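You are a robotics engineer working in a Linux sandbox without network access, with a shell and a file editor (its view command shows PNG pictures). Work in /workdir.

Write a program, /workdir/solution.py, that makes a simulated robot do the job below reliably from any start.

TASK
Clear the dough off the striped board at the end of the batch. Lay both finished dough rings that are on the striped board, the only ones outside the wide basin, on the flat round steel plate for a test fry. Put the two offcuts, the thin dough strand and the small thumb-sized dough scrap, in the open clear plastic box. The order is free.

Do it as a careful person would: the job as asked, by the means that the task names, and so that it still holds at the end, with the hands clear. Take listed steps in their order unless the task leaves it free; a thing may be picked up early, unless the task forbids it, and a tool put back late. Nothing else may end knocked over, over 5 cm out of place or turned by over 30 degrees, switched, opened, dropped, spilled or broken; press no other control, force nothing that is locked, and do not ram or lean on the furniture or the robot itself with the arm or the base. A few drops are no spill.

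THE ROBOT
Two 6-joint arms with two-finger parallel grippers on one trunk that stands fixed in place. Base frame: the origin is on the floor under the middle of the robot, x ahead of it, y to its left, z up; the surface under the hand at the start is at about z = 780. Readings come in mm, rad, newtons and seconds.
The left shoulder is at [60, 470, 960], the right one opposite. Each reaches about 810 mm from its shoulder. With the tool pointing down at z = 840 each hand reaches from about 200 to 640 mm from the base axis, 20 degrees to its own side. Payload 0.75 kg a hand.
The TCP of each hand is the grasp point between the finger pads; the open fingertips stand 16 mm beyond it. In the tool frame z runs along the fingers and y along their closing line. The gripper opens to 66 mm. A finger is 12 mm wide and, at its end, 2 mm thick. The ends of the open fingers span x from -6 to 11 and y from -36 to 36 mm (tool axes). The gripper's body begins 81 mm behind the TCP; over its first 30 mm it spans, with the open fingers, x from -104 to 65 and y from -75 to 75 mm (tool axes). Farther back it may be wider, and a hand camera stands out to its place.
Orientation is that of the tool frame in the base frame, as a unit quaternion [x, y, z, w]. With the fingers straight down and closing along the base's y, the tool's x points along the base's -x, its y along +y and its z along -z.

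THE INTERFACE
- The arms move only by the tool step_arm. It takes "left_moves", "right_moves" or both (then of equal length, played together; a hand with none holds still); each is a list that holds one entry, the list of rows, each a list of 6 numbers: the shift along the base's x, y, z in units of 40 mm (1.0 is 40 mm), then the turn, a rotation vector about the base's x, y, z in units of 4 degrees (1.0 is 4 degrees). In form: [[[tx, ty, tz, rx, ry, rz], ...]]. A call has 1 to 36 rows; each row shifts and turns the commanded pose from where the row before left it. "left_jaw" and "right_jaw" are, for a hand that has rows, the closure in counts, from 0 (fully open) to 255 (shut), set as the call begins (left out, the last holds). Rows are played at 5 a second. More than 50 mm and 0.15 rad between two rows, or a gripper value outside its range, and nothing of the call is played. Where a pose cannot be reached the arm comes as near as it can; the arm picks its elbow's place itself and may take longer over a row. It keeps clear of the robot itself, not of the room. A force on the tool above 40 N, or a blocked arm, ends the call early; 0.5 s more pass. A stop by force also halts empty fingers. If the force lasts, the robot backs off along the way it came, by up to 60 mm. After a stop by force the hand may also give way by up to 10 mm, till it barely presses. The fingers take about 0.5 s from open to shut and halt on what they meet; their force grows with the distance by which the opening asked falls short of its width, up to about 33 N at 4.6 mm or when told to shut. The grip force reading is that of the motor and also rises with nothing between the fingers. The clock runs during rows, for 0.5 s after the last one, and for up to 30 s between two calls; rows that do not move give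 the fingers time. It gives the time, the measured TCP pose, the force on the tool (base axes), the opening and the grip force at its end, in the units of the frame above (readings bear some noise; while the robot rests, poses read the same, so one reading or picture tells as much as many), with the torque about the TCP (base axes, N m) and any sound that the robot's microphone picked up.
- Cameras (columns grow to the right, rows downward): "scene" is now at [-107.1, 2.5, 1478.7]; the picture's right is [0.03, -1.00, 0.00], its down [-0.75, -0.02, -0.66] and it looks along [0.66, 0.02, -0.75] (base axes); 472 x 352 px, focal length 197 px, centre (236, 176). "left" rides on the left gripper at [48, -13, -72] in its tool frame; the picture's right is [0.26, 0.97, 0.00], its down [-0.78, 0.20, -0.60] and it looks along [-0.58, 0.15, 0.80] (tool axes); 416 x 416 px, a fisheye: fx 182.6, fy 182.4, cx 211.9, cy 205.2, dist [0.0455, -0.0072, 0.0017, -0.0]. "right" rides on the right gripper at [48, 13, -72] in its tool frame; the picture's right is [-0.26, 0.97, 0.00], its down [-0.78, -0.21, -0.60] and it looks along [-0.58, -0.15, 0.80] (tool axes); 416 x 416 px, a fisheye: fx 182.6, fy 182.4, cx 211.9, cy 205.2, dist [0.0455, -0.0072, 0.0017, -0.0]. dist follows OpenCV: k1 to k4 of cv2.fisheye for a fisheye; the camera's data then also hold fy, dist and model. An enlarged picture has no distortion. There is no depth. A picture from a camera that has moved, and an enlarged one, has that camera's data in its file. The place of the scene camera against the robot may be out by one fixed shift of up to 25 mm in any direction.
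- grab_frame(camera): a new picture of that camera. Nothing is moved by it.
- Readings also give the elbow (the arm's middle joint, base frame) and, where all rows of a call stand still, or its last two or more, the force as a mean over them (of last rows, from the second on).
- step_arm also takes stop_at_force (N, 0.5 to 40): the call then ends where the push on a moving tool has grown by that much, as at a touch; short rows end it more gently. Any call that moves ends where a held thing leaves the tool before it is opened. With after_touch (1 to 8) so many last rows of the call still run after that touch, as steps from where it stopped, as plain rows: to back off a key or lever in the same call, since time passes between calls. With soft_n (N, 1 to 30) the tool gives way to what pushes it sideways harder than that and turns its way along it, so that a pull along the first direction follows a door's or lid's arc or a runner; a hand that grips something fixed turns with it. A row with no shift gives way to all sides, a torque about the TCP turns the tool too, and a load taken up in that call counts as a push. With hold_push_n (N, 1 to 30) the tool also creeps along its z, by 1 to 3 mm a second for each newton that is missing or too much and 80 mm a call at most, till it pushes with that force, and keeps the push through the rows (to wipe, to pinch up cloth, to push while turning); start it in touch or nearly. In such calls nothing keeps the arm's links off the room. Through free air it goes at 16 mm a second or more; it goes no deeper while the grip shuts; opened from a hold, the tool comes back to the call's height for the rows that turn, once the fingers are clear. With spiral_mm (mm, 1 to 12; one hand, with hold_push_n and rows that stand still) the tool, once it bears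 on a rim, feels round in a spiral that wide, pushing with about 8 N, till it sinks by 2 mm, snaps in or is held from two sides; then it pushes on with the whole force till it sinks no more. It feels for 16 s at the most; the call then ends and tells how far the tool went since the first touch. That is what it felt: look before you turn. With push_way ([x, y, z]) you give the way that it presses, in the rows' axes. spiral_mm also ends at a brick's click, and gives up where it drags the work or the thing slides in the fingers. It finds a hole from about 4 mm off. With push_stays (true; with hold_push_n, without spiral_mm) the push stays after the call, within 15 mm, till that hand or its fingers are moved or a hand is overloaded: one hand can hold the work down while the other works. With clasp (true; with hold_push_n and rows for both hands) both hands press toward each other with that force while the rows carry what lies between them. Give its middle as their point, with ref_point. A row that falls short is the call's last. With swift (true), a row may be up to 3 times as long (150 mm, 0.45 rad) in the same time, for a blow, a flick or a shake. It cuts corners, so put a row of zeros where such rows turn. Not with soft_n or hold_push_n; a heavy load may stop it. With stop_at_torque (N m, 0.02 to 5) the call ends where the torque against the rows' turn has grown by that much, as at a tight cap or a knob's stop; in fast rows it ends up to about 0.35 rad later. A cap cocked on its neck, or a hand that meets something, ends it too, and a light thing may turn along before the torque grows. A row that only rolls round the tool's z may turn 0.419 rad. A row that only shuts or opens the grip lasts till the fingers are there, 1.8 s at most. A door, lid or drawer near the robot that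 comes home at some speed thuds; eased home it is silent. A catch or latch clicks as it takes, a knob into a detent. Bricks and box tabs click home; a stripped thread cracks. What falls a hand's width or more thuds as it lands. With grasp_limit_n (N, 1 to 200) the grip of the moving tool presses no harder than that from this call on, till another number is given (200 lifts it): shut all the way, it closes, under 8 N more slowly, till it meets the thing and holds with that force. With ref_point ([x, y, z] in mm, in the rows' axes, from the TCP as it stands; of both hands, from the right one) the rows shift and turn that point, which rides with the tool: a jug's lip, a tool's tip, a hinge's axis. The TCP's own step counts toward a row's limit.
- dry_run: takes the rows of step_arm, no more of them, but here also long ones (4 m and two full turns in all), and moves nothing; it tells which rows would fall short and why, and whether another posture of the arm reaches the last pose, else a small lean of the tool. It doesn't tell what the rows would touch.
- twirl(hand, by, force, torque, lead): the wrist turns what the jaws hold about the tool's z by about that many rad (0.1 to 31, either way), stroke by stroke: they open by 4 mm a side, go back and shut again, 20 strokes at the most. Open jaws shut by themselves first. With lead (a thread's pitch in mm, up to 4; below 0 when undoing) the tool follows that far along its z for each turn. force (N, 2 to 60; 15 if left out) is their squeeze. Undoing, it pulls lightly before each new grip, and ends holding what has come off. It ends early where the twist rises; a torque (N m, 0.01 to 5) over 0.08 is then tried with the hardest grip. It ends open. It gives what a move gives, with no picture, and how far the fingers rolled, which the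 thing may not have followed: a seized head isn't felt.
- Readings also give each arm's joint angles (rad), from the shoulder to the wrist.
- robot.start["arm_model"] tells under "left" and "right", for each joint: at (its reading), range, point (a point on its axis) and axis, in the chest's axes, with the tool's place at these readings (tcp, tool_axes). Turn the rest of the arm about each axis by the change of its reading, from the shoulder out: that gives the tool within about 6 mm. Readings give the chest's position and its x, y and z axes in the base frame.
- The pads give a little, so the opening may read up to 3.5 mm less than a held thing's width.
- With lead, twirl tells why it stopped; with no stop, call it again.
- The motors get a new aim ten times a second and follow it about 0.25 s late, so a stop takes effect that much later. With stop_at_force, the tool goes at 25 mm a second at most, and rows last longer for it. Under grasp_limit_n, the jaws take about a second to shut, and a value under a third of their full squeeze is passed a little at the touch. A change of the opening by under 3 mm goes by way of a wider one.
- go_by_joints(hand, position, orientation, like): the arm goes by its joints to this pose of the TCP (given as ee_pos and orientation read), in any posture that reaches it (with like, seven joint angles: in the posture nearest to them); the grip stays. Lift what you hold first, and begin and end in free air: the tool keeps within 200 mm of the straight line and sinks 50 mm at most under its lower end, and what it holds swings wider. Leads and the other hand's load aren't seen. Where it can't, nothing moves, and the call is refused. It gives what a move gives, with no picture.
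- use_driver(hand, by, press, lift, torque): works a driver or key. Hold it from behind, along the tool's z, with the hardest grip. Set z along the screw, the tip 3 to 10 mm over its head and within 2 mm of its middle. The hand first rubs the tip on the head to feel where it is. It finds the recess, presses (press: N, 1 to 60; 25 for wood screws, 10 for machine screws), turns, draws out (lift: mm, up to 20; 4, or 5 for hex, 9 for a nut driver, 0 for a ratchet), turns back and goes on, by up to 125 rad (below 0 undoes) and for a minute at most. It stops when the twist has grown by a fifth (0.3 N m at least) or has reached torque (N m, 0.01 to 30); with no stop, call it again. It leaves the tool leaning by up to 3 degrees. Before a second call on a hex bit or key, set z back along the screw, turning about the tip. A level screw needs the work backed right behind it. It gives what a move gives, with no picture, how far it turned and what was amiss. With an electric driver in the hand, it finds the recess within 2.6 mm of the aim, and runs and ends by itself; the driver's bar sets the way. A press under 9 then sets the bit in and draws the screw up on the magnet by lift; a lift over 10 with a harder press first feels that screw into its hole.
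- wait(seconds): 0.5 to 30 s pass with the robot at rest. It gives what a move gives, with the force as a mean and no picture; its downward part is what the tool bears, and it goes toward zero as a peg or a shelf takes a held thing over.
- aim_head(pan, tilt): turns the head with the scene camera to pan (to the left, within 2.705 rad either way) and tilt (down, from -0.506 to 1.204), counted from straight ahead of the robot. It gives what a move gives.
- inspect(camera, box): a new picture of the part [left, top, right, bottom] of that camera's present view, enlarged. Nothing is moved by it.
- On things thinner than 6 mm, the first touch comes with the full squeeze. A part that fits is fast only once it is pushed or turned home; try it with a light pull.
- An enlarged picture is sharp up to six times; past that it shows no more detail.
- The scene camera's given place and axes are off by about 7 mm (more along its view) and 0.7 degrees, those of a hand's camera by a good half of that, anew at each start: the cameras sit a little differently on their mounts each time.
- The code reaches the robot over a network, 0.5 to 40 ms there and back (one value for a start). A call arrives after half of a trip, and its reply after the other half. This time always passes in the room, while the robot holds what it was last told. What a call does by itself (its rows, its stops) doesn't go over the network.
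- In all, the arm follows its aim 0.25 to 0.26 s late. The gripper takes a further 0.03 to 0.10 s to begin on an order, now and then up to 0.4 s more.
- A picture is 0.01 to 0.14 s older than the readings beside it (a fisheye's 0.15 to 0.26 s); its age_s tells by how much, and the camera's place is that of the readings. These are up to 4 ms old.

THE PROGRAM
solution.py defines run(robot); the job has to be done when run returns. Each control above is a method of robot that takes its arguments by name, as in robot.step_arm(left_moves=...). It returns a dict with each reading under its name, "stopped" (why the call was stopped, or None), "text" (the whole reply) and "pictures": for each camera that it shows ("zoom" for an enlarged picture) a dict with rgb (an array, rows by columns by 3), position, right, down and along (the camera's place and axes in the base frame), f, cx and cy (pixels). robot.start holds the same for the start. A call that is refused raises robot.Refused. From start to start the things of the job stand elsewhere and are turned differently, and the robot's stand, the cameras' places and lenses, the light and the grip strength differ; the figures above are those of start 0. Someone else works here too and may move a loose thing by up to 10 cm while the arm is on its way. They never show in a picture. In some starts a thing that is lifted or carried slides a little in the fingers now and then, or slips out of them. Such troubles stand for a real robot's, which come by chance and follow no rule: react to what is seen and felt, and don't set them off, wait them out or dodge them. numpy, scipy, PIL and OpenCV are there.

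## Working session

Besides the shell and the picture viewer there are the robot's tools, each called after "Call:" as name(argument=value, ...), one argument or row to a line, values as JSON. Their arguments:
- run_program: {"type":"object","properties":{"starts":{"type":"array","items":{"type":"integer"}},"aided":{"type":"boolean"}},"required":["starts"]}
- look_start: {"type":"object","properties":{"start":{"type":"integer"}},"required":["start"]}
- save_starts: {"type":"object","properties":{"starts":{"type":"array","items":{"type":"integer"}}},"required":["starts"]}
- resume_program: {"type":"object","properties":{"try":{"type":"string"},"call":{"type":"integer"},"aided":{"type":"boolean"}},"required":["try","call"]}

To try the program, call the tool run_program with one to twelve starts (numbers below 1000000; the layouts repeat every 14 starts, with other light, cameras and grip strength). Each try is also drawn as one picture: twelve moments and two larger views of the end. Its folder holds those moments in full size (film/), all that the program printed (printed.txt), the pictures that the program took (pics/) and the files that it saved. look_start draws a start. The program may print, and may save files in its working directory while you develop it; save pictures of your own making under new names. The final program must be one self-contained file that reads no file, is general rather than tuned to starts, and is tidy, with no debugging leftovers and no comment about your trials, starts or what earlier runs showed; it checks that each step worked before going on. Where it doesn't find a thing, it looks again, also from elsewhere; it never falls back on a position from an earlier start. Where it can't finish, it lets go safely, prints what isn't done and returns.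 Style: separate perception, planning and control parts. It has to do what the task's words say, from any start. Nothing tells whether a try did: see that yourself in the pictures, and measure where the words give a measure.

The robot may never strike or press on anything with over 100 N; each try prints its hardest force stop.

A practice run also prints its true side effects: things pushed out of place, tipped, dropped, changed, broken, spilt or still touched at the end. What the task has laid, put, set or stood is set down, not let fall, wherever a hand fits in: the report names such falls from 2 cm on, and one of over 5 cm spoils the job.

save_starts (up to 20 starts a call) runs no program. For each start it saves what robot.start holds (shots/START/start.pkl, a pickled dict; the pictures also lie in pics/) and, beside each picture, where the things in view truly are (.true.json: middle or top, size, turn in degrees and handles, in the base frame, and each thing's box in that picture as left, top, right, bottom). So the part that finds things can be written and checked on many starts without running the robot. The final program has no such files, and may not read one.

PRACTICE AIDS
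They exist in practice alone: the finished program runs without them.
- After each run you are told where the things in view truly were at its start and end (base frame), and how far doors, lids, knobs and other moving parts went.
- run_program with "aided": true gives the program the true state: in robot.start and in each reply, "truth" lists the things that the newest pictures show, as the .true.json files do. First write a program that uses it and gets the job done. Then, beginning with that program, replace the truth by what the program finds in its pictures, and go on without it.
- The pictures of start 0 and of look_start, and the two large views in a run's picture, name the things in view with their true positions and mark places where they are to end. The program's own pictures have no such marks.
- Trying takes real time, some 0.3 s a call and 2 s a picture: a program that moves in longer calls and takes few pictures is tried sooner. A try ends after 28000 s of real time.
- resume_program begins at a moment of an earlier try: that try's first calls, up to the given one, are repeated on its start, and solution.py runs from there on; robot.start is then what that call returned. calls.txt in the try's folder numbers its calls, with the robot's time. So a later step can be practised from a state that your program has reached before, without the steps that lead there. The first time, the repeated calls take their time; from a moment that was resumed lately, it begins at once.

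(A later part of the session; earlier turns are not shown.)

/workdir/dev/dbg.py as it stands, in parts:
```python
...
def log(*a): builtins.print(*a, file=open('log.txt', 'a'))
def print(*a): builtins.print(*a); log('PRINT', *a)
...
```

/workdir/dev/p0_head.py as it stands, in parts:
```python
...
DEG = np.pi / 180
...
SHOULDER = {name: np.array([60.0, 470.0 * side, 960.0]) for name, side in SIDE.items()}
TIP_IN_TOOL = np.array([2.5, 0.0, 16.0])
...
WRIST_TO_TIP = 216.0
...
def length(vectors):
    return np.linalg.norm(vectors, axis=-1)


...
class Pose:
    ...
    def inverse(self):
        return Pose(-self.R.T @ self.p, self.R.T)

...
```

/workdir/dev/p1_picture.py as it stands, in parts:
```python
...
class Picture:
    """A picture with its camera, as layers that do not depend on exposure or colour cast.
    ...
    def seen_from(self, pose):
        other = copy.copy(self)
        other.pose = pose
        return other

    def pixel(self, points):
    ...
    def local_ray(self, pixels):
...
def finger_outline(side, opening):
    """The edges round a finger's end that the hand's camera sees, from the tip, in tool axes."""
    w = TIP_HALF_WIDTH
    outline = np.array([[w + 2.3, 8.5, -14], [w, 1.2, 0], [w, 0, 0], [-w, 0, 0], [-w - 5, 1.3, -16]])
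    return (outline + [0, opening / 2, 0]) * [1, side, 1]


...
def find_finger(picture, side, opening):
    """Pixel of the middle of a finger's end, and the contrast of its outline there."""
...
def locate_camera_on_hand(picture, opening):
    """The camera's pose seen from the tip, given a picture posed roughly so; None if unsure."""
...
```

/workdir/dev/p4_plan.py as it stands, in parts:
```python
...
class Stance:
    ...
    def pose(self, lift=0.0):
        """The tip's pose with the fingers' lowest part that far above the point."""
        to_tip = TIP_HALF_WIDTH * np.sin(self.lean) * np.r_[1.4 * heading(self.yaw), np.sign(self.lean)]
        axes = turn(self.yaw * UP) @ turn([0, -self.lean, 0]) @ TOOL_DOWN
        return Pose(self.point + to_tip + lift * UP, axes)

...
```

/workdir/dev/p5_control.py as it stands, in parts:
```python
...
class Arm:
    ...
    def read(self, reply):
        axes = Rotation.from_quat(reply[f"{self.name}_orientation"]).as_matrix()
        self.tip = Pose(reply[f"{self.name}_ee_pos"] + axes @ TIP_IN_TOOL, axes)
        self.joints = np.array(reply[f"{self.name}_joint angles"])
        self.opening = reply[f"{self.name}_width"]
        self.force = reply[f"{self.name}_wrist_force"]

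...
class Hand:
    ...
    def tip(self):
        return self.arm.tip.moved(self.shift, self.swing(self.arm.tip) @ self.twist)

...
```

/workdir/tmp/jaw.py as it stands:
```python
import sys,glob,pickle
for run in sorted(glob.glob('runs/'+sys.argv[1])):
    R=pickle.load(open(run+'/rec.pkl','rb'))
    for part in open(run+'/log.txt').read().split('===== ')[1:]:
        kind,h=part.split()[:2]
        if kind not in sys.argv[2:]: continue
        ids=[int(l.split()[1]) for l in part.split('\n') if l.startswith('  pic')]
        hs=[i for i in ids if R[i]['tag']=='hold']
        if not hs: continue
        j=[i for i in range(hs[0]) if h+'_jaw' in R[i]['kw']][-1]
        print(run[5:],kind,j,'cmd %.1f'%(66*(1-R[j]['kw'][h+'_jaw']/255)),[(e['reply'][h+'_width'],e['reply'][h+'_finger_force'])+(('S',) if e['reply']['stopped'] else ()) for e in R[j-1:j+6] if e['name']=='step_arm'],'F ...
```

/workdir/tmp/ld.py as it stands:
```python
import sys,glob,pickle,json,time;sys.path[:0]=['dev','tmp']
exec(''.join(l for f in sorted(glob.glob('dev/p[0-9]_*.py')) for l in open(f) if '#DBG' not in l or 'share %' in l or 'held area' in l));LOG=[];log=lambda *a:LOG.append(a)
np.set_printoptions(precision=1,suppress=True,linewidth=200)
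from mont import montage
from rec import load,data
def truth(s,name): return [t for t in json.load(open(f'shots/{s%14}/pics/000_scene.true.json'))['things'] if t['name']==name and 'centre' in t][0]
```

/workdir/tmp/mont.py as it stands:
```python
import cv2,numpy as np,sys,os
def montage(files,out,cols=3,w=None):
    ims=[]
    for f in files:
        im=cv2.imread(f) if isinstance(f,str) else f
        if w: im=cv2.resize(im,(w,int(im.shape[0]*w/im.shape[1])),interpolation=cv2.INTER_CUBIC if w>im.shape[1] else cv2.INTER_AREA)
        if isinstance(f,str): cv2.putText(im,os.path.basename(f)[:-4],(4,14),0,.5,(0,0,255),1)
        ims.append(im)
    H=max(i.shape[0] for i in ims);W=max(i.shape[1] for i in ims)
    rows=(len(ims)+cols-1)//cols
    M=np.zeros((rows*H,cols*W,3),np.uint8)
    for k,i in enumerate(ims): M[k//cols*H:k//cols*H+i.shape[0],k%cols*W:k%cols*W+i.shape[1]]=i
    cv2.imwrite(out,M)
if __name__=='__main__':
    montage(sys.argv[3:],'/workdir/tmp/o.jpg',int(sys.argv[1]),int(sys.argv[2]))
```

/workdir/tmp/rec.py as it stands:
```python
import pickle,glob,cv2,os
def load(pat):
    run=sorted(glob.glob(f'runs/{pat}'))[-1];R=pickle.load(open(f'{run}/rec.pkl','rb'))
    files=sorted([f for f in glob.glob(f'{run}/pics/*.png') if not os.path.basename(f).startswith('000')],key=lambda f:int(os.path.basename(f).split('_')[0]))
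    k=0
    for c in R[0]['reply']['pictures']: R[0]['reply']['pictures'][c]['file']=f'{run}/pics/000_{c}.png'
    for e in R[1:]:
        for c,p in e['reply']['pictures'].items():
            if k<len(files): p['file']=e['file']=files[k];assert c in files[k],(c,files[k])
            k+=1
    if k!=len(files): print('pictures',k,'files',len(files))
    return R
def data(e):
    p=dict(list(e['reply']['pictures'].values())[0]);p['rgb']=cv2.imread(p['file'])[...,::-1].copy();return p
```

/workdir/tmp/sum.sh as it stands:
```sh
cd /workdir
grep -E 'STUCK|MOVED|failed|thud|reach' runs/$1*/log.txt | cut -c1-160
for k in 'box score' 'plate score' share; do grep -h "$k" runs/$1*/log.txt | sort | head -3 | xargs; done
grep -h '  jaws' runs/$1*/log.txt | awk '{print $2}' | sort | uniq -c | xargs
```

Call:
run_program(
  starts=[300,301,302,303,304,305,306,307,308,309],
)

```text
start 300: the program ran to its end; ended at 192 s after 165 calls; force stops 0; side effects: none; picture: runs/023_start300/film.png
truly, at the start (base frame, mm): dough ring middle [510.0, 60.0, 798.0]; steel plate top [350.0, 220.0, 784.0], turned -90.0 degrees; dough ring middle [430.0, 60.0, 798.0]; dough strand middle [491.0, -90.0, 798.0]; food box middle [264.0, -194.0, 810.0], turned -84.0 degrees; dough scrap middle [448.0, -171.0, 804.0]; striped board middle [490.0, -57.0, 788.0], turned -90.0 degrees; steel plate middle [350.0, 220.0, 792.0], turned -90.0 degrees; pail lid middle [550.0, 470.0, 1048.0], turned -90.0 degrees; white pail middle [550.0, 470.0, 916.0], turned -90.0 degrees; pail handle middle [486.0, 552.0, 982.0], turned to -0.0 degrees (shut 0.0, open 200.0)
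truly, at the end (base frame, mm): dough ring middle [326.0, 224.0, 786.0]; steel plate top [350.0, 220.0, 784.0], turned -90.0 degrees; dough ring middle [376.0, 241.0, 786.0]; dough strand middle [268.0, -208.0, 787.0]; food box middle [264.0, -194.0, 810.0], turned -84.0 degrees; dough scrap middle [260.0, -178.0, 793.0]; pail lid middle [550.0, 470.0, 1048.0], turned -90.0 degrees; pail handle middle [486.0, 552.0, 982.0], turned to -0.0 degrees (shut 0.0, open 200.0); steel plate middle [350.0, 220.0, 792.0], turned -90.0 degrees; lid middle [350.0, -520.0, 798.0], turned -90.0 degrees; white pail middle [550.0, 470.0, 916.0], turned -90.0 degrees
truly, parts that move: pail handle turns from 0 (shut) to 200 (open) degrees: -0 at the start, -0 to -0 on the way, -0 at the end; hanging ring turns from -1 (shut) to 100 (open) degrees: -0.4 at the start, -0.4 to -0.4 on the way, -0.4 at the end

start 301: the program ran to its end; ended at 218 s after 198 calls; force stops 0; side effects: none; picture: runs/023_start301/film.png
truly, at the start (base frame, mm): dough ring middle [510.0, 60.0, 798.0]; steel plate top [350.0, 220.0, 784.0], turned -90.0 degrees; dough ring middle [430.0, 60.0, 798.0]; dough strand middle [491.0, -90.0, 798.0]; food box middle [276.0, -220.0, 810.0], turned -109.0 degrees; dough scrap middle [448.0, -171.0, 804.0]; steel plate middle [350.0, 220.0, 792.0], turned -90.0 degrees; striped board middle [490.0, -57.0, 788.0], turned -90.0 degrees; pail lid middle [550.0, 470.0, 1048.0], turned -90.0 degrees; white pail middle [550.0, 470.0, 916.0], turned -90.0 degrees
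truly, at the end (base frame, mm): dough ring middle [322.0, 228.0, 786.0]; steel plate top [349.0, 220.0, 784.0], turned -90.0 degrees; dough ring middle [378.0, 221.0, 786.0]; dough strand middle [270.0, -237.0, 788.0]; food box middle [276.0, -220.0, 810.0], turned -109.0 degrees; dough scrap middle [283.0, -202.0, 794.0]; pail lid middle [550.0, 470.0, 1048.0], turned -90.0 degrees; pail handle middle [486.0, 552.0, 982.0], turned to -0.0 degrees (shut 0.0, open 200.0); steel plate middle [349.0, 220.0, 792.0], turned -90.0 degrees; lid middle [350.0, -520.0, 798.0], turned -90.0 degrees; white pail middle [550.0, 470.0, 916.0], turned -90.0 degrees; hanging ring middle [488.0, 104.0, 785.0], turned to -0.4 degrees (shut -1.0, open 100.0)
truly, parts that move: pail handle turns from 0 (shut) to 200 (open) degrees: -0 at the start, -0 to -0 on the way, -0 at the end; hanging ring turns from -1 (shut) to 100 (open) degrees: -0.4 at the start, -0.4 to -0.4 on the way, -0.4 at the end
Setback: the ring is not in the fingers

start 302: the program ran to its end; ended at 200 s after 177 calls; force stops 1, the hardest at 40 N; side effects: none; picture: runs/023_start302/film.png
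truly, at the start (base frame, mm): steel plate top [350.0, 220.0, 784.0], turned -90.0 degrees; dough ring middle [430.0, 60.0, 798.0]; dough strand middle [491.0, -90.0, 798.0]; food box middle [264.0, -142.0, 810.0], turned -86.0 degrees; dough scrap middle [448.0, -171.0, 804.0]; striped board middle [490.0, -57.0, 788.0], turned -90.0 degrees; steel plate middle [350.0, 220.0, 792.0], turned -90.0 degrees; pail lid middle [550.0, 470.0, 1048.0], turned -90.0 degrees; pail handle middle [486.0, 552.0, 982.0], turned to -0.0 degrees (shut 0.0, open 200.0); white pail middle [550.0, 470.0, 916.0], turned -90.0 degrees; dough lump middle [730.0, -162.0, 812.0]
truly, at the end (base frame, mm): dough ring middle [321.0, 222.0, 786.0]; steel plate top [350.0, 220.0, 784.0], turned -90.0 degrees; dough ring middle [364.0, 232.0, 786.0]; dough strand middle [264.0, -162.0, 787.0]; food box middle [264.0, -142.0, 810.0], turned -86.0 degrees; dough scrap middle [258.0, -125.0, 793.0]; pail lid middle [550.0, 470.0, 1048.0], turned -90.0 degrees; pail handle middle [486.0, 552.0, 982.0], turned to -0.0 degrees (shut 0.0, open 200.0); steel plate middle [350.0, 220.0, 792.0], turned -90.0 degrees; lid middle [350.0, -520.0, 798.0], turned -90.0 degrees; white pail middle [550.0, 470.0, 916.0], turned -90.0 degrees; hanging ring middle [488.0, 105.0, 785.0], turned to -0.4 degrees (shut -1.0, open 100.0)
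truly, parts that move: pail handle turns from 0 (shut) to 200 (open) degrees: -0 at the start, -0 to -0 on the way, -0 at the end; hanging ring turns from -1 (shut) to 100 (open) degrees: -0.4 at the start, -0.4 to -0.4 on the way, -0.4 at the end
Setback: the left arm stopped in row 3 (left hand): the force on the tool passed its limit at 40 N (the readings are from after the stop); the commanded pose is now the measured one

start 303: the program ran to its end; ended at 184 s after 167 calls; force stops 0; side effects: none; picture: runs/023_start303/film.png
truly, at the start (base frame, mm): steel plate top [350.0, 220.0, 784.0], turned -90.0 degrees; dough ring middle [430.0, 60.0, 798.0]; dough strand middle [491.0, -90.0, 798.0]; food box middle [263.0, -140.0, 810.0], turned 98.0 degrees; dough scrap middle [448.0, -171.0, 804.0]; steel plate middle [350.0, 220.0, 792.0], turned -90.0 degrees; pail lid middle [551.0, 469.0, 1048.0], turned -90.0 degrees; white pail middle [551.0, 469.0, 916.0], turned -90.0 degrees; pail handle middle [486.0, 552.0, 982.0], turned to -0.0 degrees (shut 0.0, open 200.0); striped board middle [490.0, -57.0, 788.0], turned -90.0 degrees; small steel dish middle [724.0, 350.0, 869.0], turned -90.0 degrees; small steel tin lid middle [723.0, 354.0, 846.0], turned -90.0 degrees; small steel tin middle [723.0, 354.0, 815.0], turned -90.0 degrees
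truly, at the end (base frame, mm): dough ring middle [323.0, 228.0, 786.0]; steel plate top [349.0, 220.0, 784.0], turned -90.0 degrees; dough ring middle [378.0, 218.0, 786.0]; dough strand middle [262.0, -170.0, 789.0]; food box middle [263.0, -140.0, 810.0], turned 98.0 degrees; dough scrap middle [259.0, -120.0, 794.0]; pail lid middle [551.0, 469.0, 1048.0], turned -90.0 degrees; pail handle middle [486.0, 552.0, 982.0], turned to -0.0 degrees (shut 0.0, open 200.0); steel plate middle [349.0, 220.0, 792.0], turned -90.0 degrees; lid middle [350.0, -520.0, 798.0], turned -90.0 degrees; white pail middle [551.0, 469.0, 916.0], turned -90.0 degrees; hanging ring middle [488.0, 105.0, 785.0], turned to -0.4 degrees (shut -1.0, open 100.0)
truly, parts that move: pail handle turns from 0 (shut) to 200 (open) degrees: -0 at the start, -0 to -0 on the way, -0 at the end; hanging ring turns from -1 (shut) to 100 (open) degrees: -0.4 at the start, -0.4 to -0.4 on the way, -0.4 at the end

start 304: the program ran to its end; ended at 199 s after 173 calls; force stops 0; side effects: none; picture: runs/023_start304/film.png
truly, at the start (base frame, mm): dough ring middle [510.0, 60.0, 798.0]; steel plate top [350.0, 220.0, 784.0], turned -90.0 degrees; dough ring middle [430.0, 60.0, 798.0]; dough strand middle [491.0, -90.0, 798.0]; food box middle [285.0, -7.0, 810.0], turned 178.0 degrees; dough scrap middle [448.0, -171.0, 804.0]; striped board middle [490.0, -57.0, 788.0], turned -90.0 degrees; steel plate middle [350.0, 220.0, 792.0], turned -90.0 degrees; pail lid middle [551.0, 469.0, 1048.0], turned -90.0 degrees; pail handle middle [486.0, 552.0, 982.0], turned to -0.0 degrees (shut 0.0, open 200.0); white pail middle [551.0, 469.0, 916.0], turned -90.0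 degrees
truly, at the end (base frame, mm): dough ring middle [324.0, 225.0, 786.0]; steel plate top [350.0, 220.0, 784.0], turned -90.0 degrees; dough ring middle [376.0, 225.0, 786.0]; dough strand middle [278.0, -7.0, 789.0]; food box middle [285.0, -7.0, 810.0], turned 178.0 degrees; dough scrap middle [302.0, -11.0, 793.0]; pail lid middle [551.0, 469.0, 1048.0], turned -90.0 degrees; pail handle middle [486.0, 552.0, 982.0], turned to -0.0 degrees (shut 0.0, open 200.0); steel plate middle [350.0, 220.0, 792.0], turned -90.0 degrees; lid middle [350.0, -520.0, 798.0], turned -90.0 degrees; white pail middle [551.0, 469.0, 916.0], turned -90.0 degrees; hanging ring middle [487.0, 105.0, 785.0], turned to -0.4 degrees (shut -1.0, open 100.0)
truly, parts that move: pail handle turns from 0 (shut) to 200 (open) degrees: -0 at the start, -0 to -0 on the way, -0 at the end; hanging ring turns from -1 (shut) to 100 (open) degrees: -0.4 at the start, -0.4 to -0.4 on the way, -0.4 at the end

start 305: the program ran to its end; ended at 205 s after 178 calls; force stops 0; side effects: none; picture: runs/023_start305/film.png
truly, at the start (base frame, mm): steel plate top [400.0, 170.0, 784.0], turned -90.0 degrees; dough ring middle [480.0, 10.0, 798.0]; dough strand middle [541.0, -140.0, 798.0]; food box middle [319.0, -33.0, 810.0], turned -174.0 degrees; dough scrap middle [498.0, -221.0, 804.0]; striped board middle [540.0, -107.0, 788.0], turned -90.0 degrees; pail lid middle [601.0, 419.0, 1048.0], turned -90.0 degrees; steel plate middle [400.0, 170.0, 792.0], turned -90.0 degrees; pail handle middle [536.0, 502.0, 982.0], turned to -0.0 degrees (shut 0.0, open 200.0); white pail middle [601.0, 419.0, 916.0], turned -90.0 degrees
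truly, at the end (base frame, mm): dough ring middle [380.0, 181.0, 786.0]; steel plate top [400.0, 170.0, 784.0], turned -90.0 degrees; dough ring middle [426.0, 154.0, 786.0]; dough strand middle [289.0, -47.0, 790.0]; food box middle [319.0, -33.0, 810.0], turned -174.0 degrees; dough scrap middle [341.0, -39.0, 793.0]; pail handle middle [536.0, 502.0, 982.0], turned to -0.0 degrees (shut 0.0, open 200.0); pail lid middle [601.0, 419.0, 1048.0], turned -90.0 degrees; steel plate middle [400.0, 170.0, 792.0], turned -90.0 degrees; white pail middle [601.0, 419.0, 916.0], turned -90.0 degrees; lid middle [400.0, -570.0, 798.0], turned -90.0 degrees; green water bottle middle [340.0, 700.0, 907.0], turned -90.0 degrees
truly, parts that move: pail handle turns from 0 (shut) to 200 (open) degrees: -0 at the start, -0 to -0 on the way, -0 at the end; hanging ring turns from -1 (shut) to 100 (open) degrees: -0.4 at the start, -0.4 to -0.4 on the way, -0.4 at the end

start 306: the program ran to its end; ended at 247 s after 225 calls; force stops 0; side effects: none; picture: runs/023_start306/film.png
truly, at the start (base frame, mm): steel plate top [350.0, 220.0, 784.0], turned -90.0 degrees; dough ring middle [430.0, 60.0, 798.0]; dough strand middle [491.0, -90.0, 798.0]; food box middle [297.0, -184.0, 810.0], turned -67.0 degrees; dough scrap middle [448.0, -171.0, 804.0]; striped board middle [490.0, -57.0, 788.0], turned -90.0 degrees; steel plate middle [350.0, 220.0, 792.0], turned -90.0 degrees; dough lump middle [730.0, -162.0, 812.0]
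truly, at the end (base frame, mm): dough ring middle [321.0, 227.0, 786.0]; steel plate top [349.0, 221.0, 784.0], turned -90.0 degrees; dough ring middle [378.0, 222.0, 786.0]; dough strand middle [305.0, -209.0, 787.0]; food box middle [297.0, -184.0, 810.0], turned -67.0 degrees; dough scrap middle [290.0, -169.0, 793.0]; pail lid middle [550.0, 470.0, 1048.0], turned -90.0 degrees; pail handle middle [486.0, 552.0, 982.0], turned to -0.0 degrees (shut 0.0, open 200.0); steel plate middle [349.0, 221.0, 792.0], turned -90.0 degrees; lid middle [350.0, -520.0, 798.0], turned -90.0 degrees; white pail middle [550.0, 470.0, 916.0], turned -90.0 degrees; bottle cap middle [290.0, 750.0, 1028.0], turned -90.0 degrees; hanging ring middle [489.0, 105.0, 785.0], turned to -0.4 degrees (shut -1.0, open 100.0)
truly, parts that move: pail handle turns from 0 (shut) to 200 (open) degrees: -0 at the start, -0 to -0 on the way, -0 at the end; hanging ring turns from -1 (shut) to 100 (open) degrees: -0.4 at the start, -0.4 to -0.4 on the way, -0.4 at the end
Setback: the ring is not in the fingers
Setback: the ring is not in the fingers

start 307: the program ran to its end; ended at 207 s after 180 calls; force stops 0; side effects: none; picture: runs/023_start307/film.png
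truly, at the start (base frame, mm): steel plate top [400.0, 170.0, 784.0], turned -90.0 degrees; dough ring middle [480.0, 10.0, 798.0]; dough strand middle [541.0, -140.0, 798.0]; food box middle [319.0, -135.0, 810.0], turned -144.0 degrees; dough scrap middle [498.0, -221.0, 804.0]; steel plate middle [400.0, 170.0, 792.0], turned -90.0 degrees; striped board middle [540.0, -107.0, 788.0], turned -90.0 degrees
truly, at the end (base frame, mm): dough ring middle [374.0, 182.0, 786.0]; steel plate top [399.0, 171.0, 784.0], turned -90.0 degrees; dough ring middle [424.0, 173.0, 786.0]; dough strand middle [328.0, -121.0, 789.0]; food box middle [319.0, -135.0, 810.0], turned -144.0 degrees; dough scrap middle [308.0, -146.0, 793.0]; pail handle middle [536.0, 502.0, 982.0], turned to -0.0 degrees (shut 0.0, open 200.0); pail lid middle [601.0, 419.0, 1048.0], turned -90.0 degrees; steel plate middle [399.0, 171.0, 792.0], turned -90.0 degrees; bottle cap middle [340.0, 700.0, 1028.0], turned -90.0 degrees; white pail middle [601.0, 419.0, 916.0], turned -90.0 degrees; lid middle [400.0, -570.0, 798.0], turned -90.0 degrees
truly, parts that move: pail handle turns from 0 (shut) to 200 (open) degrees: -0 at the start, -0 to -0 on the way, -0 at the end; hanging ring turns from -1 (shut) to 100 (open) degrees: -0.4 at the start, -0.4 to -0.4 on the way, -0.4 at the end

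start 308: the program ran to its end; ended at 226 s after 186 calls; force stops 0; side effects: none; picture: runs/023_start308/film.png
truly, at the start (base frame, mm): dough ring middle [560.0, -40.0, 798.0]; steel plate top [400.0, 120.0, 784.0], turned -90.0 degrees; dough ring middle [480.0, -40.0, 798.0]; dough strand middle [541.0, -190.0, 798.0]; food box middle [318.0, -309.0, 810.0], turned 50.0 degrees; dough scrap middle [498.0, -271.0, 804.0]; steel plate middle [400.0, 120.0, 792.0], turned -90.0 degrees; striped board middle [540.0, -157.0, 788.0], turned -90.0 degrees; pail lid middle [601.0, 369.0, 1048.0], turned -90.0 degrees; white pail middle [601.0, 369.0, 916.0], turned -90.0 degrees
truly, at the end (base frame, mm): steel plate top [399.0, 119.0, 784.0], turned -90.0 degrees; dough strand middle [307.0, -328.0, 787.0]; food box middle [318.0, -309.0, 810.0], turned 50.0 degrees; dough scrap middle [325.0, -295.0, 792.0]; pail handle middle [536.0, 452.0, 982.0], turned to -0.0 degrees (shut 0.0, open 200.0); pail lid middle [601.0, 369.0, 1048.0], turned -90.0 degrees; bottle cap middle [340.0, 650.0, 1028.0], turned -90.0 degrees; white pail middle [601.0, 369.0, 916.0], turned -90.0 degrees; steel plate middle [399.0, 119.0, 792.0], turned -90.0 degrees; green water bottle middle [340.0, 650.0, 907.0], turned -90.0 degrees; striped board middle [540.0, -157.0, 788.0], turned -90.0 degrees; lid middle [400.0, -620.0, 798.0], turned -90.0 degrees
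truly, parts that move: pail handle turns from 0 (shut) to 200 (open) degrees: -0 at the start, -0 to -0 on the way, -0 at the end; hanging ring turns from -1 (shut) to 100 (open) degrees: -0.4 at the start, -0.4 to -0.4 on the way, -0.4 at the end

start 309: the program ran to its end; ended at 500 s after 416 calls; force stops 1, the hardest at 40 N; side effects: none; picture: runs/023_start309/film.png
truly, at the start (base frame, mm): dough ring middle [510.0, 60.0, 798.0]; steel plate top [350.0, 220.0, 784.0], turned -90.0 degrees; dough ring middle [430.0, 60.0, 798.0]; dough strand middle [491.0, -90.0, 798.0]; food box middle [279.0, -181.0, 810.0], turned -13.0 degrees; dough scrap middle [448.0, -171.0, 804.0]; steel plate middle [350.0, 220.0, 792.0], turned -90.0 degrees; striped board middle [490.0, -57.0, 788.0], turned -90.0 degrees; pail lid middle [550.0, 470.0, 1048.0], turned -90.0 degrees; white pail middle [550.0, 470.0, 916.0], turned -90.0 degrees; lid middle [350.0, -520.0, 798.0], turned -90.0 degrees; pail handle middle [486.0, 552.0, 982.0], turned to -0.0 degrees (shut 0.0, open 200.0)
truly, at the end (base frame, mm): steel plate top [350.0, 220.0, 784.0], turned -90.0 degrees; dough strand middle [286.0, -181.0, 788.0]; food box middle [279.0, -181.0, 810.0], turned -13.0 degrees; dough scrap middle [259.0, -174.0, 793.0]; pail lid middle [550.0, 470.0, 1048.0], turned -90.0 degrees; pail handle middle [486.0, 552.0, 982.0], turned to -0.0 degrees (shut 0.0, open 200.0); steel plate middle [350.0, 220.0, 792.0], turned -90.0 degrees; lid middle [350.0, -520.0, 798.0], turned -90.0 degrees; white pail middle [550.0, 470.0, 916.0], turned -90.0 degrees; bottle cap middle [290.0, 750.0, 1028.0], turned -90.0 degrees
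truly, parts that move: pail handle turns from 0 (shut) to 200 (open) degrees: -0 at the start, -0 to -0 on the way, -0 at the end; hanging ring turns from -1 (shut) to 100 (open) degrees: -0.4 at the start, -0.4 to -0.4 on the way, -0.4 at the end
Setback: the ring is not in the fingers
Setback: the ring is not in the fingers
Setback: the ring is not in the fingers
Setback: the ring is not in the fingers
Setback: the ring is not in the fingers
Setback: the ring is not in the fingers
Setback: the ring is not in the fingers
Setback: the ring is not in the fingers
Setback: the left arm stopped in row 4 (left hand): the force on the tool passed its limit at 40 N (the readings are from after the stop); the commanded pose is now the measured one
```

```bash
cd /workdir && bash tmp/sum.sh 023; for s in 301 306 309; do echo "## $s"; sed '/===== strand/,$d' runs/023_start$s/log.txt | grep -E '=====|at grasp|jaws (7|14)|held area|PRINT' | sed -e 's/held area/h/;s/PRINT Setback: the//' -e 's/\(jaws [0-9]* [0-9.]* [0-9.]*\) \[[^]]*\]/\1/' | cut -c1-70 | tr '\n' ' ' | sed 's/=====/\n/g;s/  */ /g'; echo; done; for s in 302 309; do grep -B7 -A1 'ODD.*passed' runs/023_start$s/log.txt | grep -E 'mv|touch' | cut -c1-170; echo; done
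```

```text
runs/023_start305/log.txt:STUCK
runs/023_start307/log.txt:STUCK
runs/023_start308/log.txt:STUCK
runs/023_start308/log.txt:STUCK
runs/023_start309/log.txt:map failed
runs/023_start309/log.txt:map failed
runs/023_start309/log.txt:STUCK
box score 0.60 box score 0.64 box score 0.65
plate score 0.47 plate score 0.55 plate score 0.65
share 0.74 91 share 0.75 89 share 0.75 91
3 14 65 200 57 7
## 301

 ring left [513.6 67.8 796. ] yaw -52 lean 10 w 22.7 at grasp [ 2.5 0.7 -0.1] width 22.2 jaws 7 17.8 17.7 [3.2, -2.6, 7.1] h 167.75 h 147.0 h 0.0 
 ring left [433.9 67.8 796. ] yaw -57 lean 0 w 24.4 at grasp [0.6 0.1 1.3] width 24.7 jaws 7 19.7 19.9 [1.6, 0.0, 4.5] h 21.75 h 0.0 h 0.0 ring is not in the fingers 
 ring left [436.3 70.5 796. ] yaw 23 lean 0 w 24.3 at grasp [-0.2 -1.1 1.1] width 27.5 jaws 7 22.0 22.4 [-3.8, 5.7, 5.8] h 156.75 h 133.75 h 0.0 
## 306

 ring left [502.4 59.3 796. ] yaw -43 lean 9 w 23.3 at grasp [ 0.1 -0.2 0.4] width 22.6 jaws 7 18.1 18.5 [2.2, -3.2, 7.1] h 156.5 h 138.75 h 0.0 
 ring left [422.6 58.7 796. ] yaw -59 lean 0 w 24.9 at grasp [-0.6 1. 1.4] width 24.4 jaws 7 19.5 19.9 [3.0, -3.7, 8.3] h 33.5 h 0.0 h 0.0 ring is not in the fingers 
 ring left [412.9 54.7 796. ] yaw -110 lean 0 w 25.4 at grasp [1.4 0.5 1. ] width 26.2 jaws 7 20.9 18.5 [3.1, -6.2, 8.5] jaws 7 20.9 21.3 [-5.1, 5.6, 4.6] h 40.5 h 0.0 h 0.0 ring is not in the fingers 
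 ring left [407.2 55.7 796. ] yaw 10 lean 0 w 25.0 at grasp [-1.6 1.8 1.6] width 26.5 jaws 7 21.2 22.1 [6.5, -7.2, 8.6] h 144.75 h 148.0 h 134.0 h 0.0 
## 309

 ring left [504.6 71.9 796. ] yaw -52 lean 7 w 23.9 at grasp [-1.3 2.4 -7.6] width 23.0 jaws 7 18.4 18.7 [14.9, -15.1, 11.3] h 33.25 h 0.0 h 0.0 ring is not in the fingers 
 ring left [501.2 67.4 796. ] yaw -32 lean 8 w 21.6 at grasp [ 0.3 1.5 -6.6] width 21.7 jaws 7 17.4 17.3 [-11.9, 10.9, 2.6] h 24.5 h 0.0 h 0.0 ring is not in the fingers 
 ring left [498.8 63.6 796. ] yaw -93 lean 14 w 25.0 at grasp [-2. 1. -5.9] width 24.1 jaws 7 19.3 23.4 [4.6, -1.7, 6.2] jaws 7 19.3 23.0 [12.8, -8.4, 10.2] jaws 14 19.3 20.2 [13.6, -9.8, 8.2] h 4.75 h 4.75 ring is not in the fingers 
 ring left [491.7 57.6 796. ] yaw -64 lean 8 w 23.3 at grasp [-0.1 1.2 -8.3] width 23.8 jaws 7 19.0 19.8 [1.9, -2.3, 5.1] h 30.5 h 0.0 h 0.0 ring is not in the fingers 
 ring left [488.5 54.4 796. ] yaw -34 lean 7 w 21.3 at grasp [ 0.9 -0.5 -7.7] width 21.8 jaws 7 17.4 19.1 [6.0, -5.3, 5.0] jaws 7 17.4 18.7 [5.7, -6.1, 5.3] jaws 14 17.4 17.6 [-9.5, 9.2, 4.9] h 24.5 h 0.0 h 0.0 ring is not in the fingers 
 ring left [487. 48.2 796. ] yaw -95 lean 14 w 23.8 at grasp [ 0.5 1.2 -6.6] width 23.1 jaws 7 18.5 17.6 [-15.5, 12.8, 4.2] h 0.0 h 0.0 ring is not in the fingers 
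 ring left [489.6 57.7 796. ] yaw -64 lean 7 w 21.8 at grasp [-1.6 2.1 -8.3] width 22.7 jaws 7 18.2 18.7 [2.4, -3.4, 6.7] h 30.5 h 26.5 h 0.0 
 ring left [423.8 65.6 796. ] yaw -48 lean 0 w 24.7 at grasp [-1.1 -0.5 -8.2] width 25.4 jaws 7 20.3 20.9 [4.1, -6.2, 6.3] h 40.5 h 0.0 h 0.0 ring is not in the fingers 
 ring left [418.1 57.8 796. ] yaw -79 lean 0 w 25.3 at grasp [-1.1 0.1 -8.3] width 25.0 jaws 7 20.0 20.2 [3.4, -6.9, 4.7] h 33.5 h 4.25 h 4.0 ring is not in the fingers left arm stopped in row 4 (left hand): the force on the tool passed i 
  mv l 22 [518.7  71.4 911.9] err [  0.7   0.3 -11.9] [0.9 1.  0.2] sl [ 1.1 -0.5] F [-27.8, 24.0, -5.6] w 38.9
  mv l 5 [510.4  61.2 847.5] err [ 5.5  9.9 29.8] [ 3.1 -1.1  1.9] sl [ 0.7 -0. ] F [-20.2, 18.2, -5.1] w 38.9

  mv r 26 [ 270. -320. 1085.] err [-1.2 -0.9 11.9] [-0.  -1.2  0.3] sl [-1.1  0.5] F [8.1, 7.6, 4.9] w 65.9
  mv l 26 [476.5 -55.5 935. ] err [  1.6  -1.1 -11.8] [0.7 0.7 0. ] sl [ 1.1 -0.4] F [-11.2, 14.9, -0.9] w 65.9
  mv l 8 [ 365.6 -116.3  928.4] err [ 90.2  50.5 -10.4] [-0.5  0.4  8.5] sl [ 0.7 -0. ] F [-17.4, 24.4, -5.6] w 65.9
```

```bash
cd /workdir && grep -E 'calib|TABLE' runs/023_start309/log.txt | head -9; sed '/at grasp/q' runs/023_start309/log.txt | grep -E 'locate|touch' | xargs; grep -E 'VIEWS' runs/023_start309/log.txt | tail -3 | sed "s/[][']//g" | cut -c1-420;  for s in 301 306; do grep -E 'locate|touch|at grasp' runs/023_start$s/log.txt | awk '/locate/{l=$NF;t=""} /touch/{t=t" "$2"/"$3} /at grasp/{print "level",l,t}' | head -4; done; grep -h calib runs/02[03]*/log.txt | awk '{print $2,$NF}' | sort | awk '{a[$1]=a[$1]" "$2} END{for(k in a)print k,a[k]}' | tr -d ']'
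cat > tmp/t.py <<'E'
exec(open('tmp/ld.py').read())
ims=[]
for run,ks in (('023_start301',[1]),('023_start306',[1,2]),('023_start309',[0,8])):
    R=load(run);L=open(f'runs/{run}/log.txt').read().split('===== ')[1:]
    for k in ks:
        ids=[int(l.split()[1]) for l in L[k].split('\n') if l.startswith('  pic')]
        h=[i for i in ids if R[i]['tag']=='hold'][0];b=[i for i in ids if i<h][-1]
        if 'file' in R[h]: ims+=[cv2.imread(R[b]['file'])[90:270,125:305].copy(),cv2.imread(R[h]['file'])]
ims+=[cv2.imread(e['file']) for e in R[:9] if e['tag']=='hold']
montage(ims,'tmp/o.jpg',6,260)
E
python tmp/t.py
```

```text
calib left None
calib left None
calib left None
calib left None
calib left None
calib left None
calib right [ 1.2 -2.5 -0.4]
calib right [ 1.3 -2.6 -0.2]
TABLE [478.6 -47.8] [342.9 233.5] [ 266.2 -167. ] 167 rise -27.4
locate [512.8 82.6 893.2] shift [ 7.8 10. -7.8] twist [-0.9 2.5 0. ] level -1.6 locate [503. 68.3 843.5] shift [ 6.4 7.3 -8.5] twist [-0.9 2. 0.1] level -0.0 locate [502.9 70.5 824.4] shift [ 5.7 6.9 -7.9] twist [-0.7 1.7 -0. ] level 0.0 locate [506.1 68.8 814. ] shift [ 5.4 7.2 -8.9] twist [-0.7 1.8 0. ] level 0.3 touch 3.4 0.7 touch 1.5 0.8 touch 0.1 1.4 touch -2.8 0.5 touch -3.7 1.6 touch -5.8 1.5 touch -7.6 1.7
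VIEWS (strand, board, 601, 1, 481, -85), (scrap, board, 741, 1, 433, -164), (ring, plate, 373, 1, 338, 330), (ring, plate, 351, 1, 314, 244), ,  strand, scrap
VIEWS (scrap, board, 743, 1, 433, -164), (ring, plate, 387, 1, 338, 330), (ring, plate, 344, 1, 314, 243), (strand, box, 482, 1, 275, -174), (strand, box, 438, 1, 274, -172) scrap
VIEWS , (ring, plate, 383, 1, 338, 330), (ring, plate, 345, 1, 314, 244), (scrap, box, 654, 1, 246, -166), (strand, box, 426, 1, 277, -176), (scrap, box, 650, 1, 245, -164), (strand, box, 394, 1, 273, -174) 
level -0.1  6.3/0.0 4.3/0.0 0.7/0.0 0.0/1.3 -0.1/3.2 -0.1/5.2
level 0.7  1.4/0.4 1.3/2.3 1.3/4.3
level -0.2  3.6/0.0 2.7/1.1 1.1/1.5 1.1/3.5
level 0.3  3.4/0.0 2.2/0.8 0.4/1.0 0.4/3.0
level 0.3  4.0/0.0 0.6/0.0 0.5/1.9 0.5/3.9
level 0.2  3.0/0.0 1.4/0.4 1.3/2.3 1.4/4.4
level -0.3  5.4/0.3 4.0/0.9 1.3/0.2 1.0/1.9
level -0.2  2.7/0.3 1.6/1.1 1.6/3.1
left  -0.1 -0.1 -0.2 -0.5 -0.6 -0.9 -0.9 -0.9 -1.2 -1.2 -2.6 -2.7 -2.8 -7.3 -7.3 -8.5 -9.4 0.1 1.5 1.9 2.1 2.2 2.7 2.8 3.3 4.9 5.1 5.5 5.5 6.6 6.8 None None None None None None None None None None   
right  -0.2 -0.4 -0.6 -0.7 -0.8 -1.3 -1.7 -2.1 -2.1 -3.1 -3.2 -3.5 -3.6 -3.7 -3.8 -3.9 -8.6 0.3 1.3 1.4 1.6 1.7 1.7 2.1 2.9 2.9 3.2 3.4 3.7 3.8 4.6 4.7    
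```

View /workdir/tmp/o.jpg

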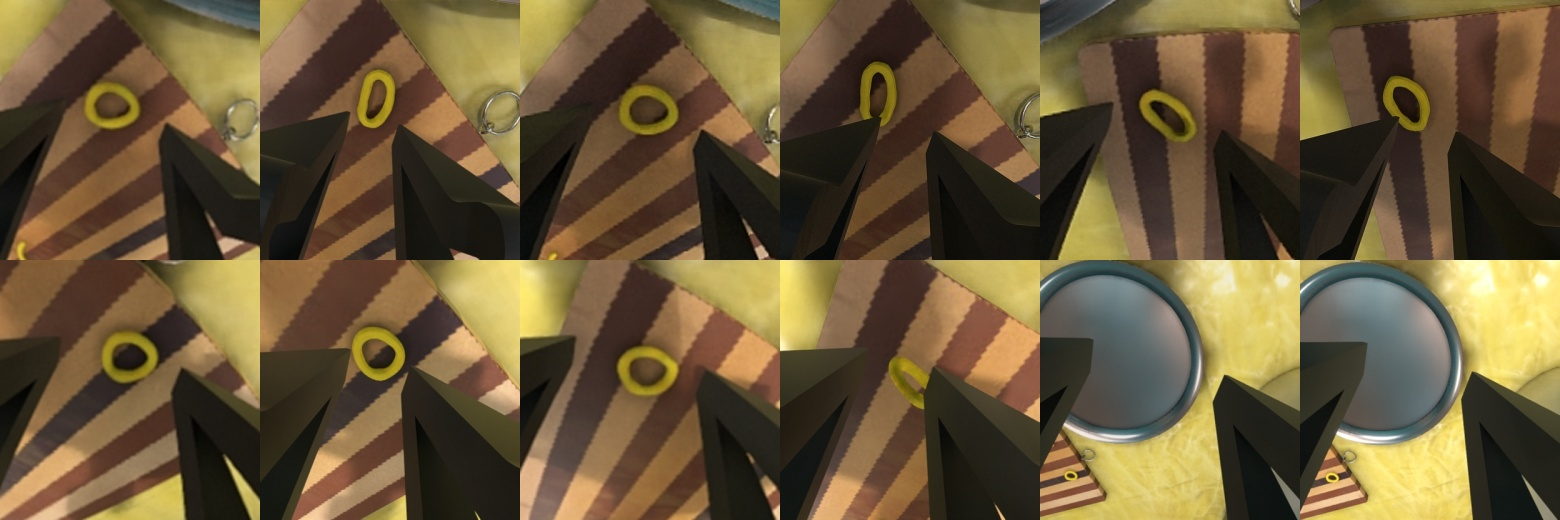

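```bash
cd /workdir && cat runs/023_start30[0-5]/log.txt | awk '/^  lift/{s=s" "$2;next} /jaws/{if(s)printf "%s |",s;s=""}'; echo; python tmp/jaw.py '023_start30[16]' ring | cut -c10-; cat > tmp/cal.py <<'E'
exec(open('tmp/ld.py').read())
ims=[]
for run in sys.argv[1:]:
  R=load(run)
  for i,en in enumerate(R):
    if en['name']=='grab_frame' and en['kw']['camera']=='scene': break
    if en['name']!='inspect': continue
    c=en['kw']['camera'];e=R[i-1]['reply'];A=Rotation.from_quat(e[c+'_orientation']).as_matrix();tip=Pose(e[c+'_ee_pos']+A@TIP_IN_TOOL,A)
    d=data(en);p=Picture(d);p=p.seen_from(tip.inverse()@p.pose);w=e[c+'_width']
    f=locate_camera_on_hand(p,w)
    if f is None or '-v' in __import__('os').environ.get('V',''):
        ends,con=zip(*(find_finger(p,s,w) for s in (-1,1)))
        rays=p.local_ray(np.array(ends))@p.pose.R.T;span=np.array([0,w,0]);r=np.linalg.lstsq(np.c_[-rays[0],rays[1]],span,rcond=None)[0]
        print(run,i,c,w,'misfit %.1f'%(length(r[1]*rays[1]-r[0]*rays[0]-span)/w/DEG),np.array(con)*100,-r@rays/2-p.pose.p,f and f.p-p.pose.p)
        im=d['rgb'][...,::-1].copy()
        for s,q in zip((-1,1),ends):
            o=p.pixel(finger_outline(s,w));cv2.polylines(im,[np.int32(o)],False,(255,0,0),1);cv2.polylines(im,[np.int32(o+q-p.pixel([0,s*w/2,0]))],False,(0,0,255),1)
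        ims.append(im)
if ims: montage(ims[:10],'tmp/o.jpg',5,320)
E
python tmp/cal.py $(grep -l 'calib.*None' runs/02[03]*/log.txt | cut -d/ -f2)
```

```text
 0.4 4.5 | 0.1 2.9 | 1.2 1.3 3.2 | 0.1 4.2 | -0.2 0.6 5.0 | 0.3 1.0 3.4 | 0.2 4.2 | 0.2 1.6 | 0.3 0.5 2.1 | 0.2 3.7 | 0.1 0.9 5.3 | 0.4 0.3 2.8 | 0.3 6.7 | 0.3 2.8 | 0.2 1.9 | 0.3 7.0 | 0.2 0.6 3.2 | 0.2 0.5 3.1 |
301 ring 34 cmd 17.9 [(40.1, 0.3), (17.7, 1.3), (17.3, 0.1), (17.3, 0.0)] 
301 ring 73 cmd 19.7 [(42.2, 0.2), (19.9, 1.6), (19.2, 0.1), (19.2, 0.2)] FAIL
301 ring 99 cmd 22.0 [(44.6, 0.9), (22.4, 1.1), (22.0, 0.2), (22.0, 0.1)] 
306 ring 32 cmd 18.1 [(40.0, 0.1), (18.5, 0.0), (18.5, 0.0), (18.5, 0.1), (18.5, 0.0)] 
306 ring 73 cmd 19.4 [(42.6, 0.0), (19.9, 0.5), (19.6, 0.1), (19.6, 0.2)] FAIL
306 ring 100 cmd 21.0 [(18.5, 1.7), (21.3, 0.0), (21.0, 0.1), (21.0, 0.0)] FAIL
306 ring 125 cmd 21.2 [(44.2, 0.9), (22.1, 2.8), (21.0, 0.0, 'S'), (21.0, 0.0), (21.0, 0.0)] 
020_start10 8 left 31.9 misfit 26.1 [14.3 31.5] [-13.1   5.   32.8] None
020_start12 8 left 32.0 misfit 26.6 [10.8 31.6] [-13.4   5.6  31.6] None
020_start12 10 left 40.0 misfit 21.4 [16.8 32.6] [-9.4  4.4 25.6] None
020_start8 8 left 32.0 misfit 26.2 [18.4 38.2] [-8.9  1.9 27.4] None
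023_start309 6 left 40.0 misfit 2.8 [11.3 31.2] [-11.7   5.8   9.9] None
023_start309 8 left 32.0 misfit 3.8 [11.5 27.5] [-11.6   6.    9.9] None
023_start309 10 left 40.0 misfit 2.8 [12.5 28.7] [-11.9   6.7  10.2] None
023_start309 12 left 32.0 misfit 4.5 [23.9 28.4] [-12.1   7.2  10.1] None
023_start309 14 left 40.0 misfit 2.3 [18.7 19.9] [-12.1   5.9  10. ] None
023_start309 16 left 32.0 misfit 3.5 [ 9.7 22.4] [-8.4  2.7  1.5] None
```

View /workdir/tmp/o.jpg

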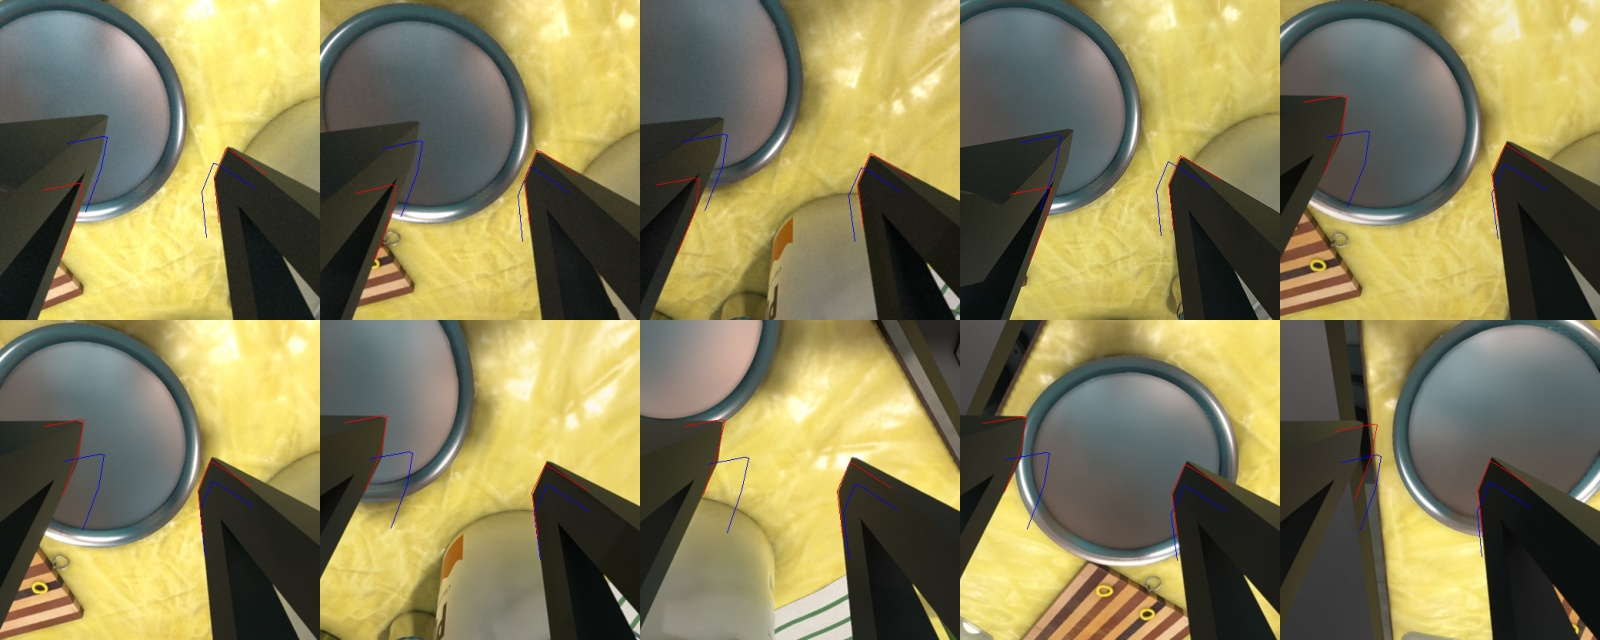

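```bash
cd /workdir && cat > tmp/fr.py <<'E'
exec(open('tmp/ld.py').read())
D=[]
for run in glob.glob('runs/'+sys.argv[1]):
    for en in pickle.load(open(run+'/rec.pkl','rb')):
        if en['name']!='step_arm': continue
        c='left' if 'left_moves' in en['kw'] else 'right';e=en['reply']
        A=Rotation.from_quat(e[c+'_orientation']).as_matrix();w=e[c+'_ee_pos']+A@TIP_IN_TOOL-WRIST_TO_TIP*A[:,2]
        D.append((length(w-SHOULDER[c]),length(np.array(e[c+'_wrist_force'])),e[c+'_joint angles'][3]/DEG))
D=np.array(D)
for a in range(530,600,10):
    m=(D[:,0]>=a)&(D[:,0]<a+10)
    if m.any(): print(a,m.sum(),np.percentile(D[m,1],[50,95,100]),D[m,2].mean().round())
E
python tmp/fr.py '02[03]*'; grep -h '=====' runs/023_start30[058]/log.txt
```

```text
530 30 [ 9.  21.7 22.2] 66.0
540 49 [ 7.8 12.9 24.6] 63.0
550 132 [ 9.5 24.8 29.5] 57.0
560 245 [ 9.5 28.4 35. ] 52.0
570 324 [10.4 31.3 36.4] 47.0
580 81 [10.9 33.5 38.4] 40.0
590 98 [28.3 37.2 38.5] 32.0
===== ring left [509.6  75.7 796. ] yaw -51 lean 8 w 22.8
===== ring left [430.7  75.  796. ] yaw -57 lean 0 w 24.9
===== strand right [491.9 -68.4 796. ] yaw -7 lean 8 w 6.0
===== scrap right [ 445.5 -154.2  796. ] yaw 59 lean 0 w 27.4
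===== ring left [550.6  10.9 796. ] yaw -53 lean 28 w 22.2
===== ring left [470.   11.5 796. ] yaw -58 lean 15 w 24.3
===== strand right [ 531.  -132.4  796. ] yaw -5 lean 4 w 5.4
===== scrap right [ 485.8 -218.7  796. ] yaw 60 lean 0 w 28.6
===== ring right [567.  -46.8 796. ] yaw 40 lean 24 w 23.8
===== ring right [486.1 -47.4 796. ] yaw 75 lean 18 w 23.6
===== strand right [ 552.3 -191.8  796. ] yaw -21 lean 0 w 5.9
===== scrap right [ 501.5 -275.8  796. ] yaw -26 lean 0 w 27.9
```

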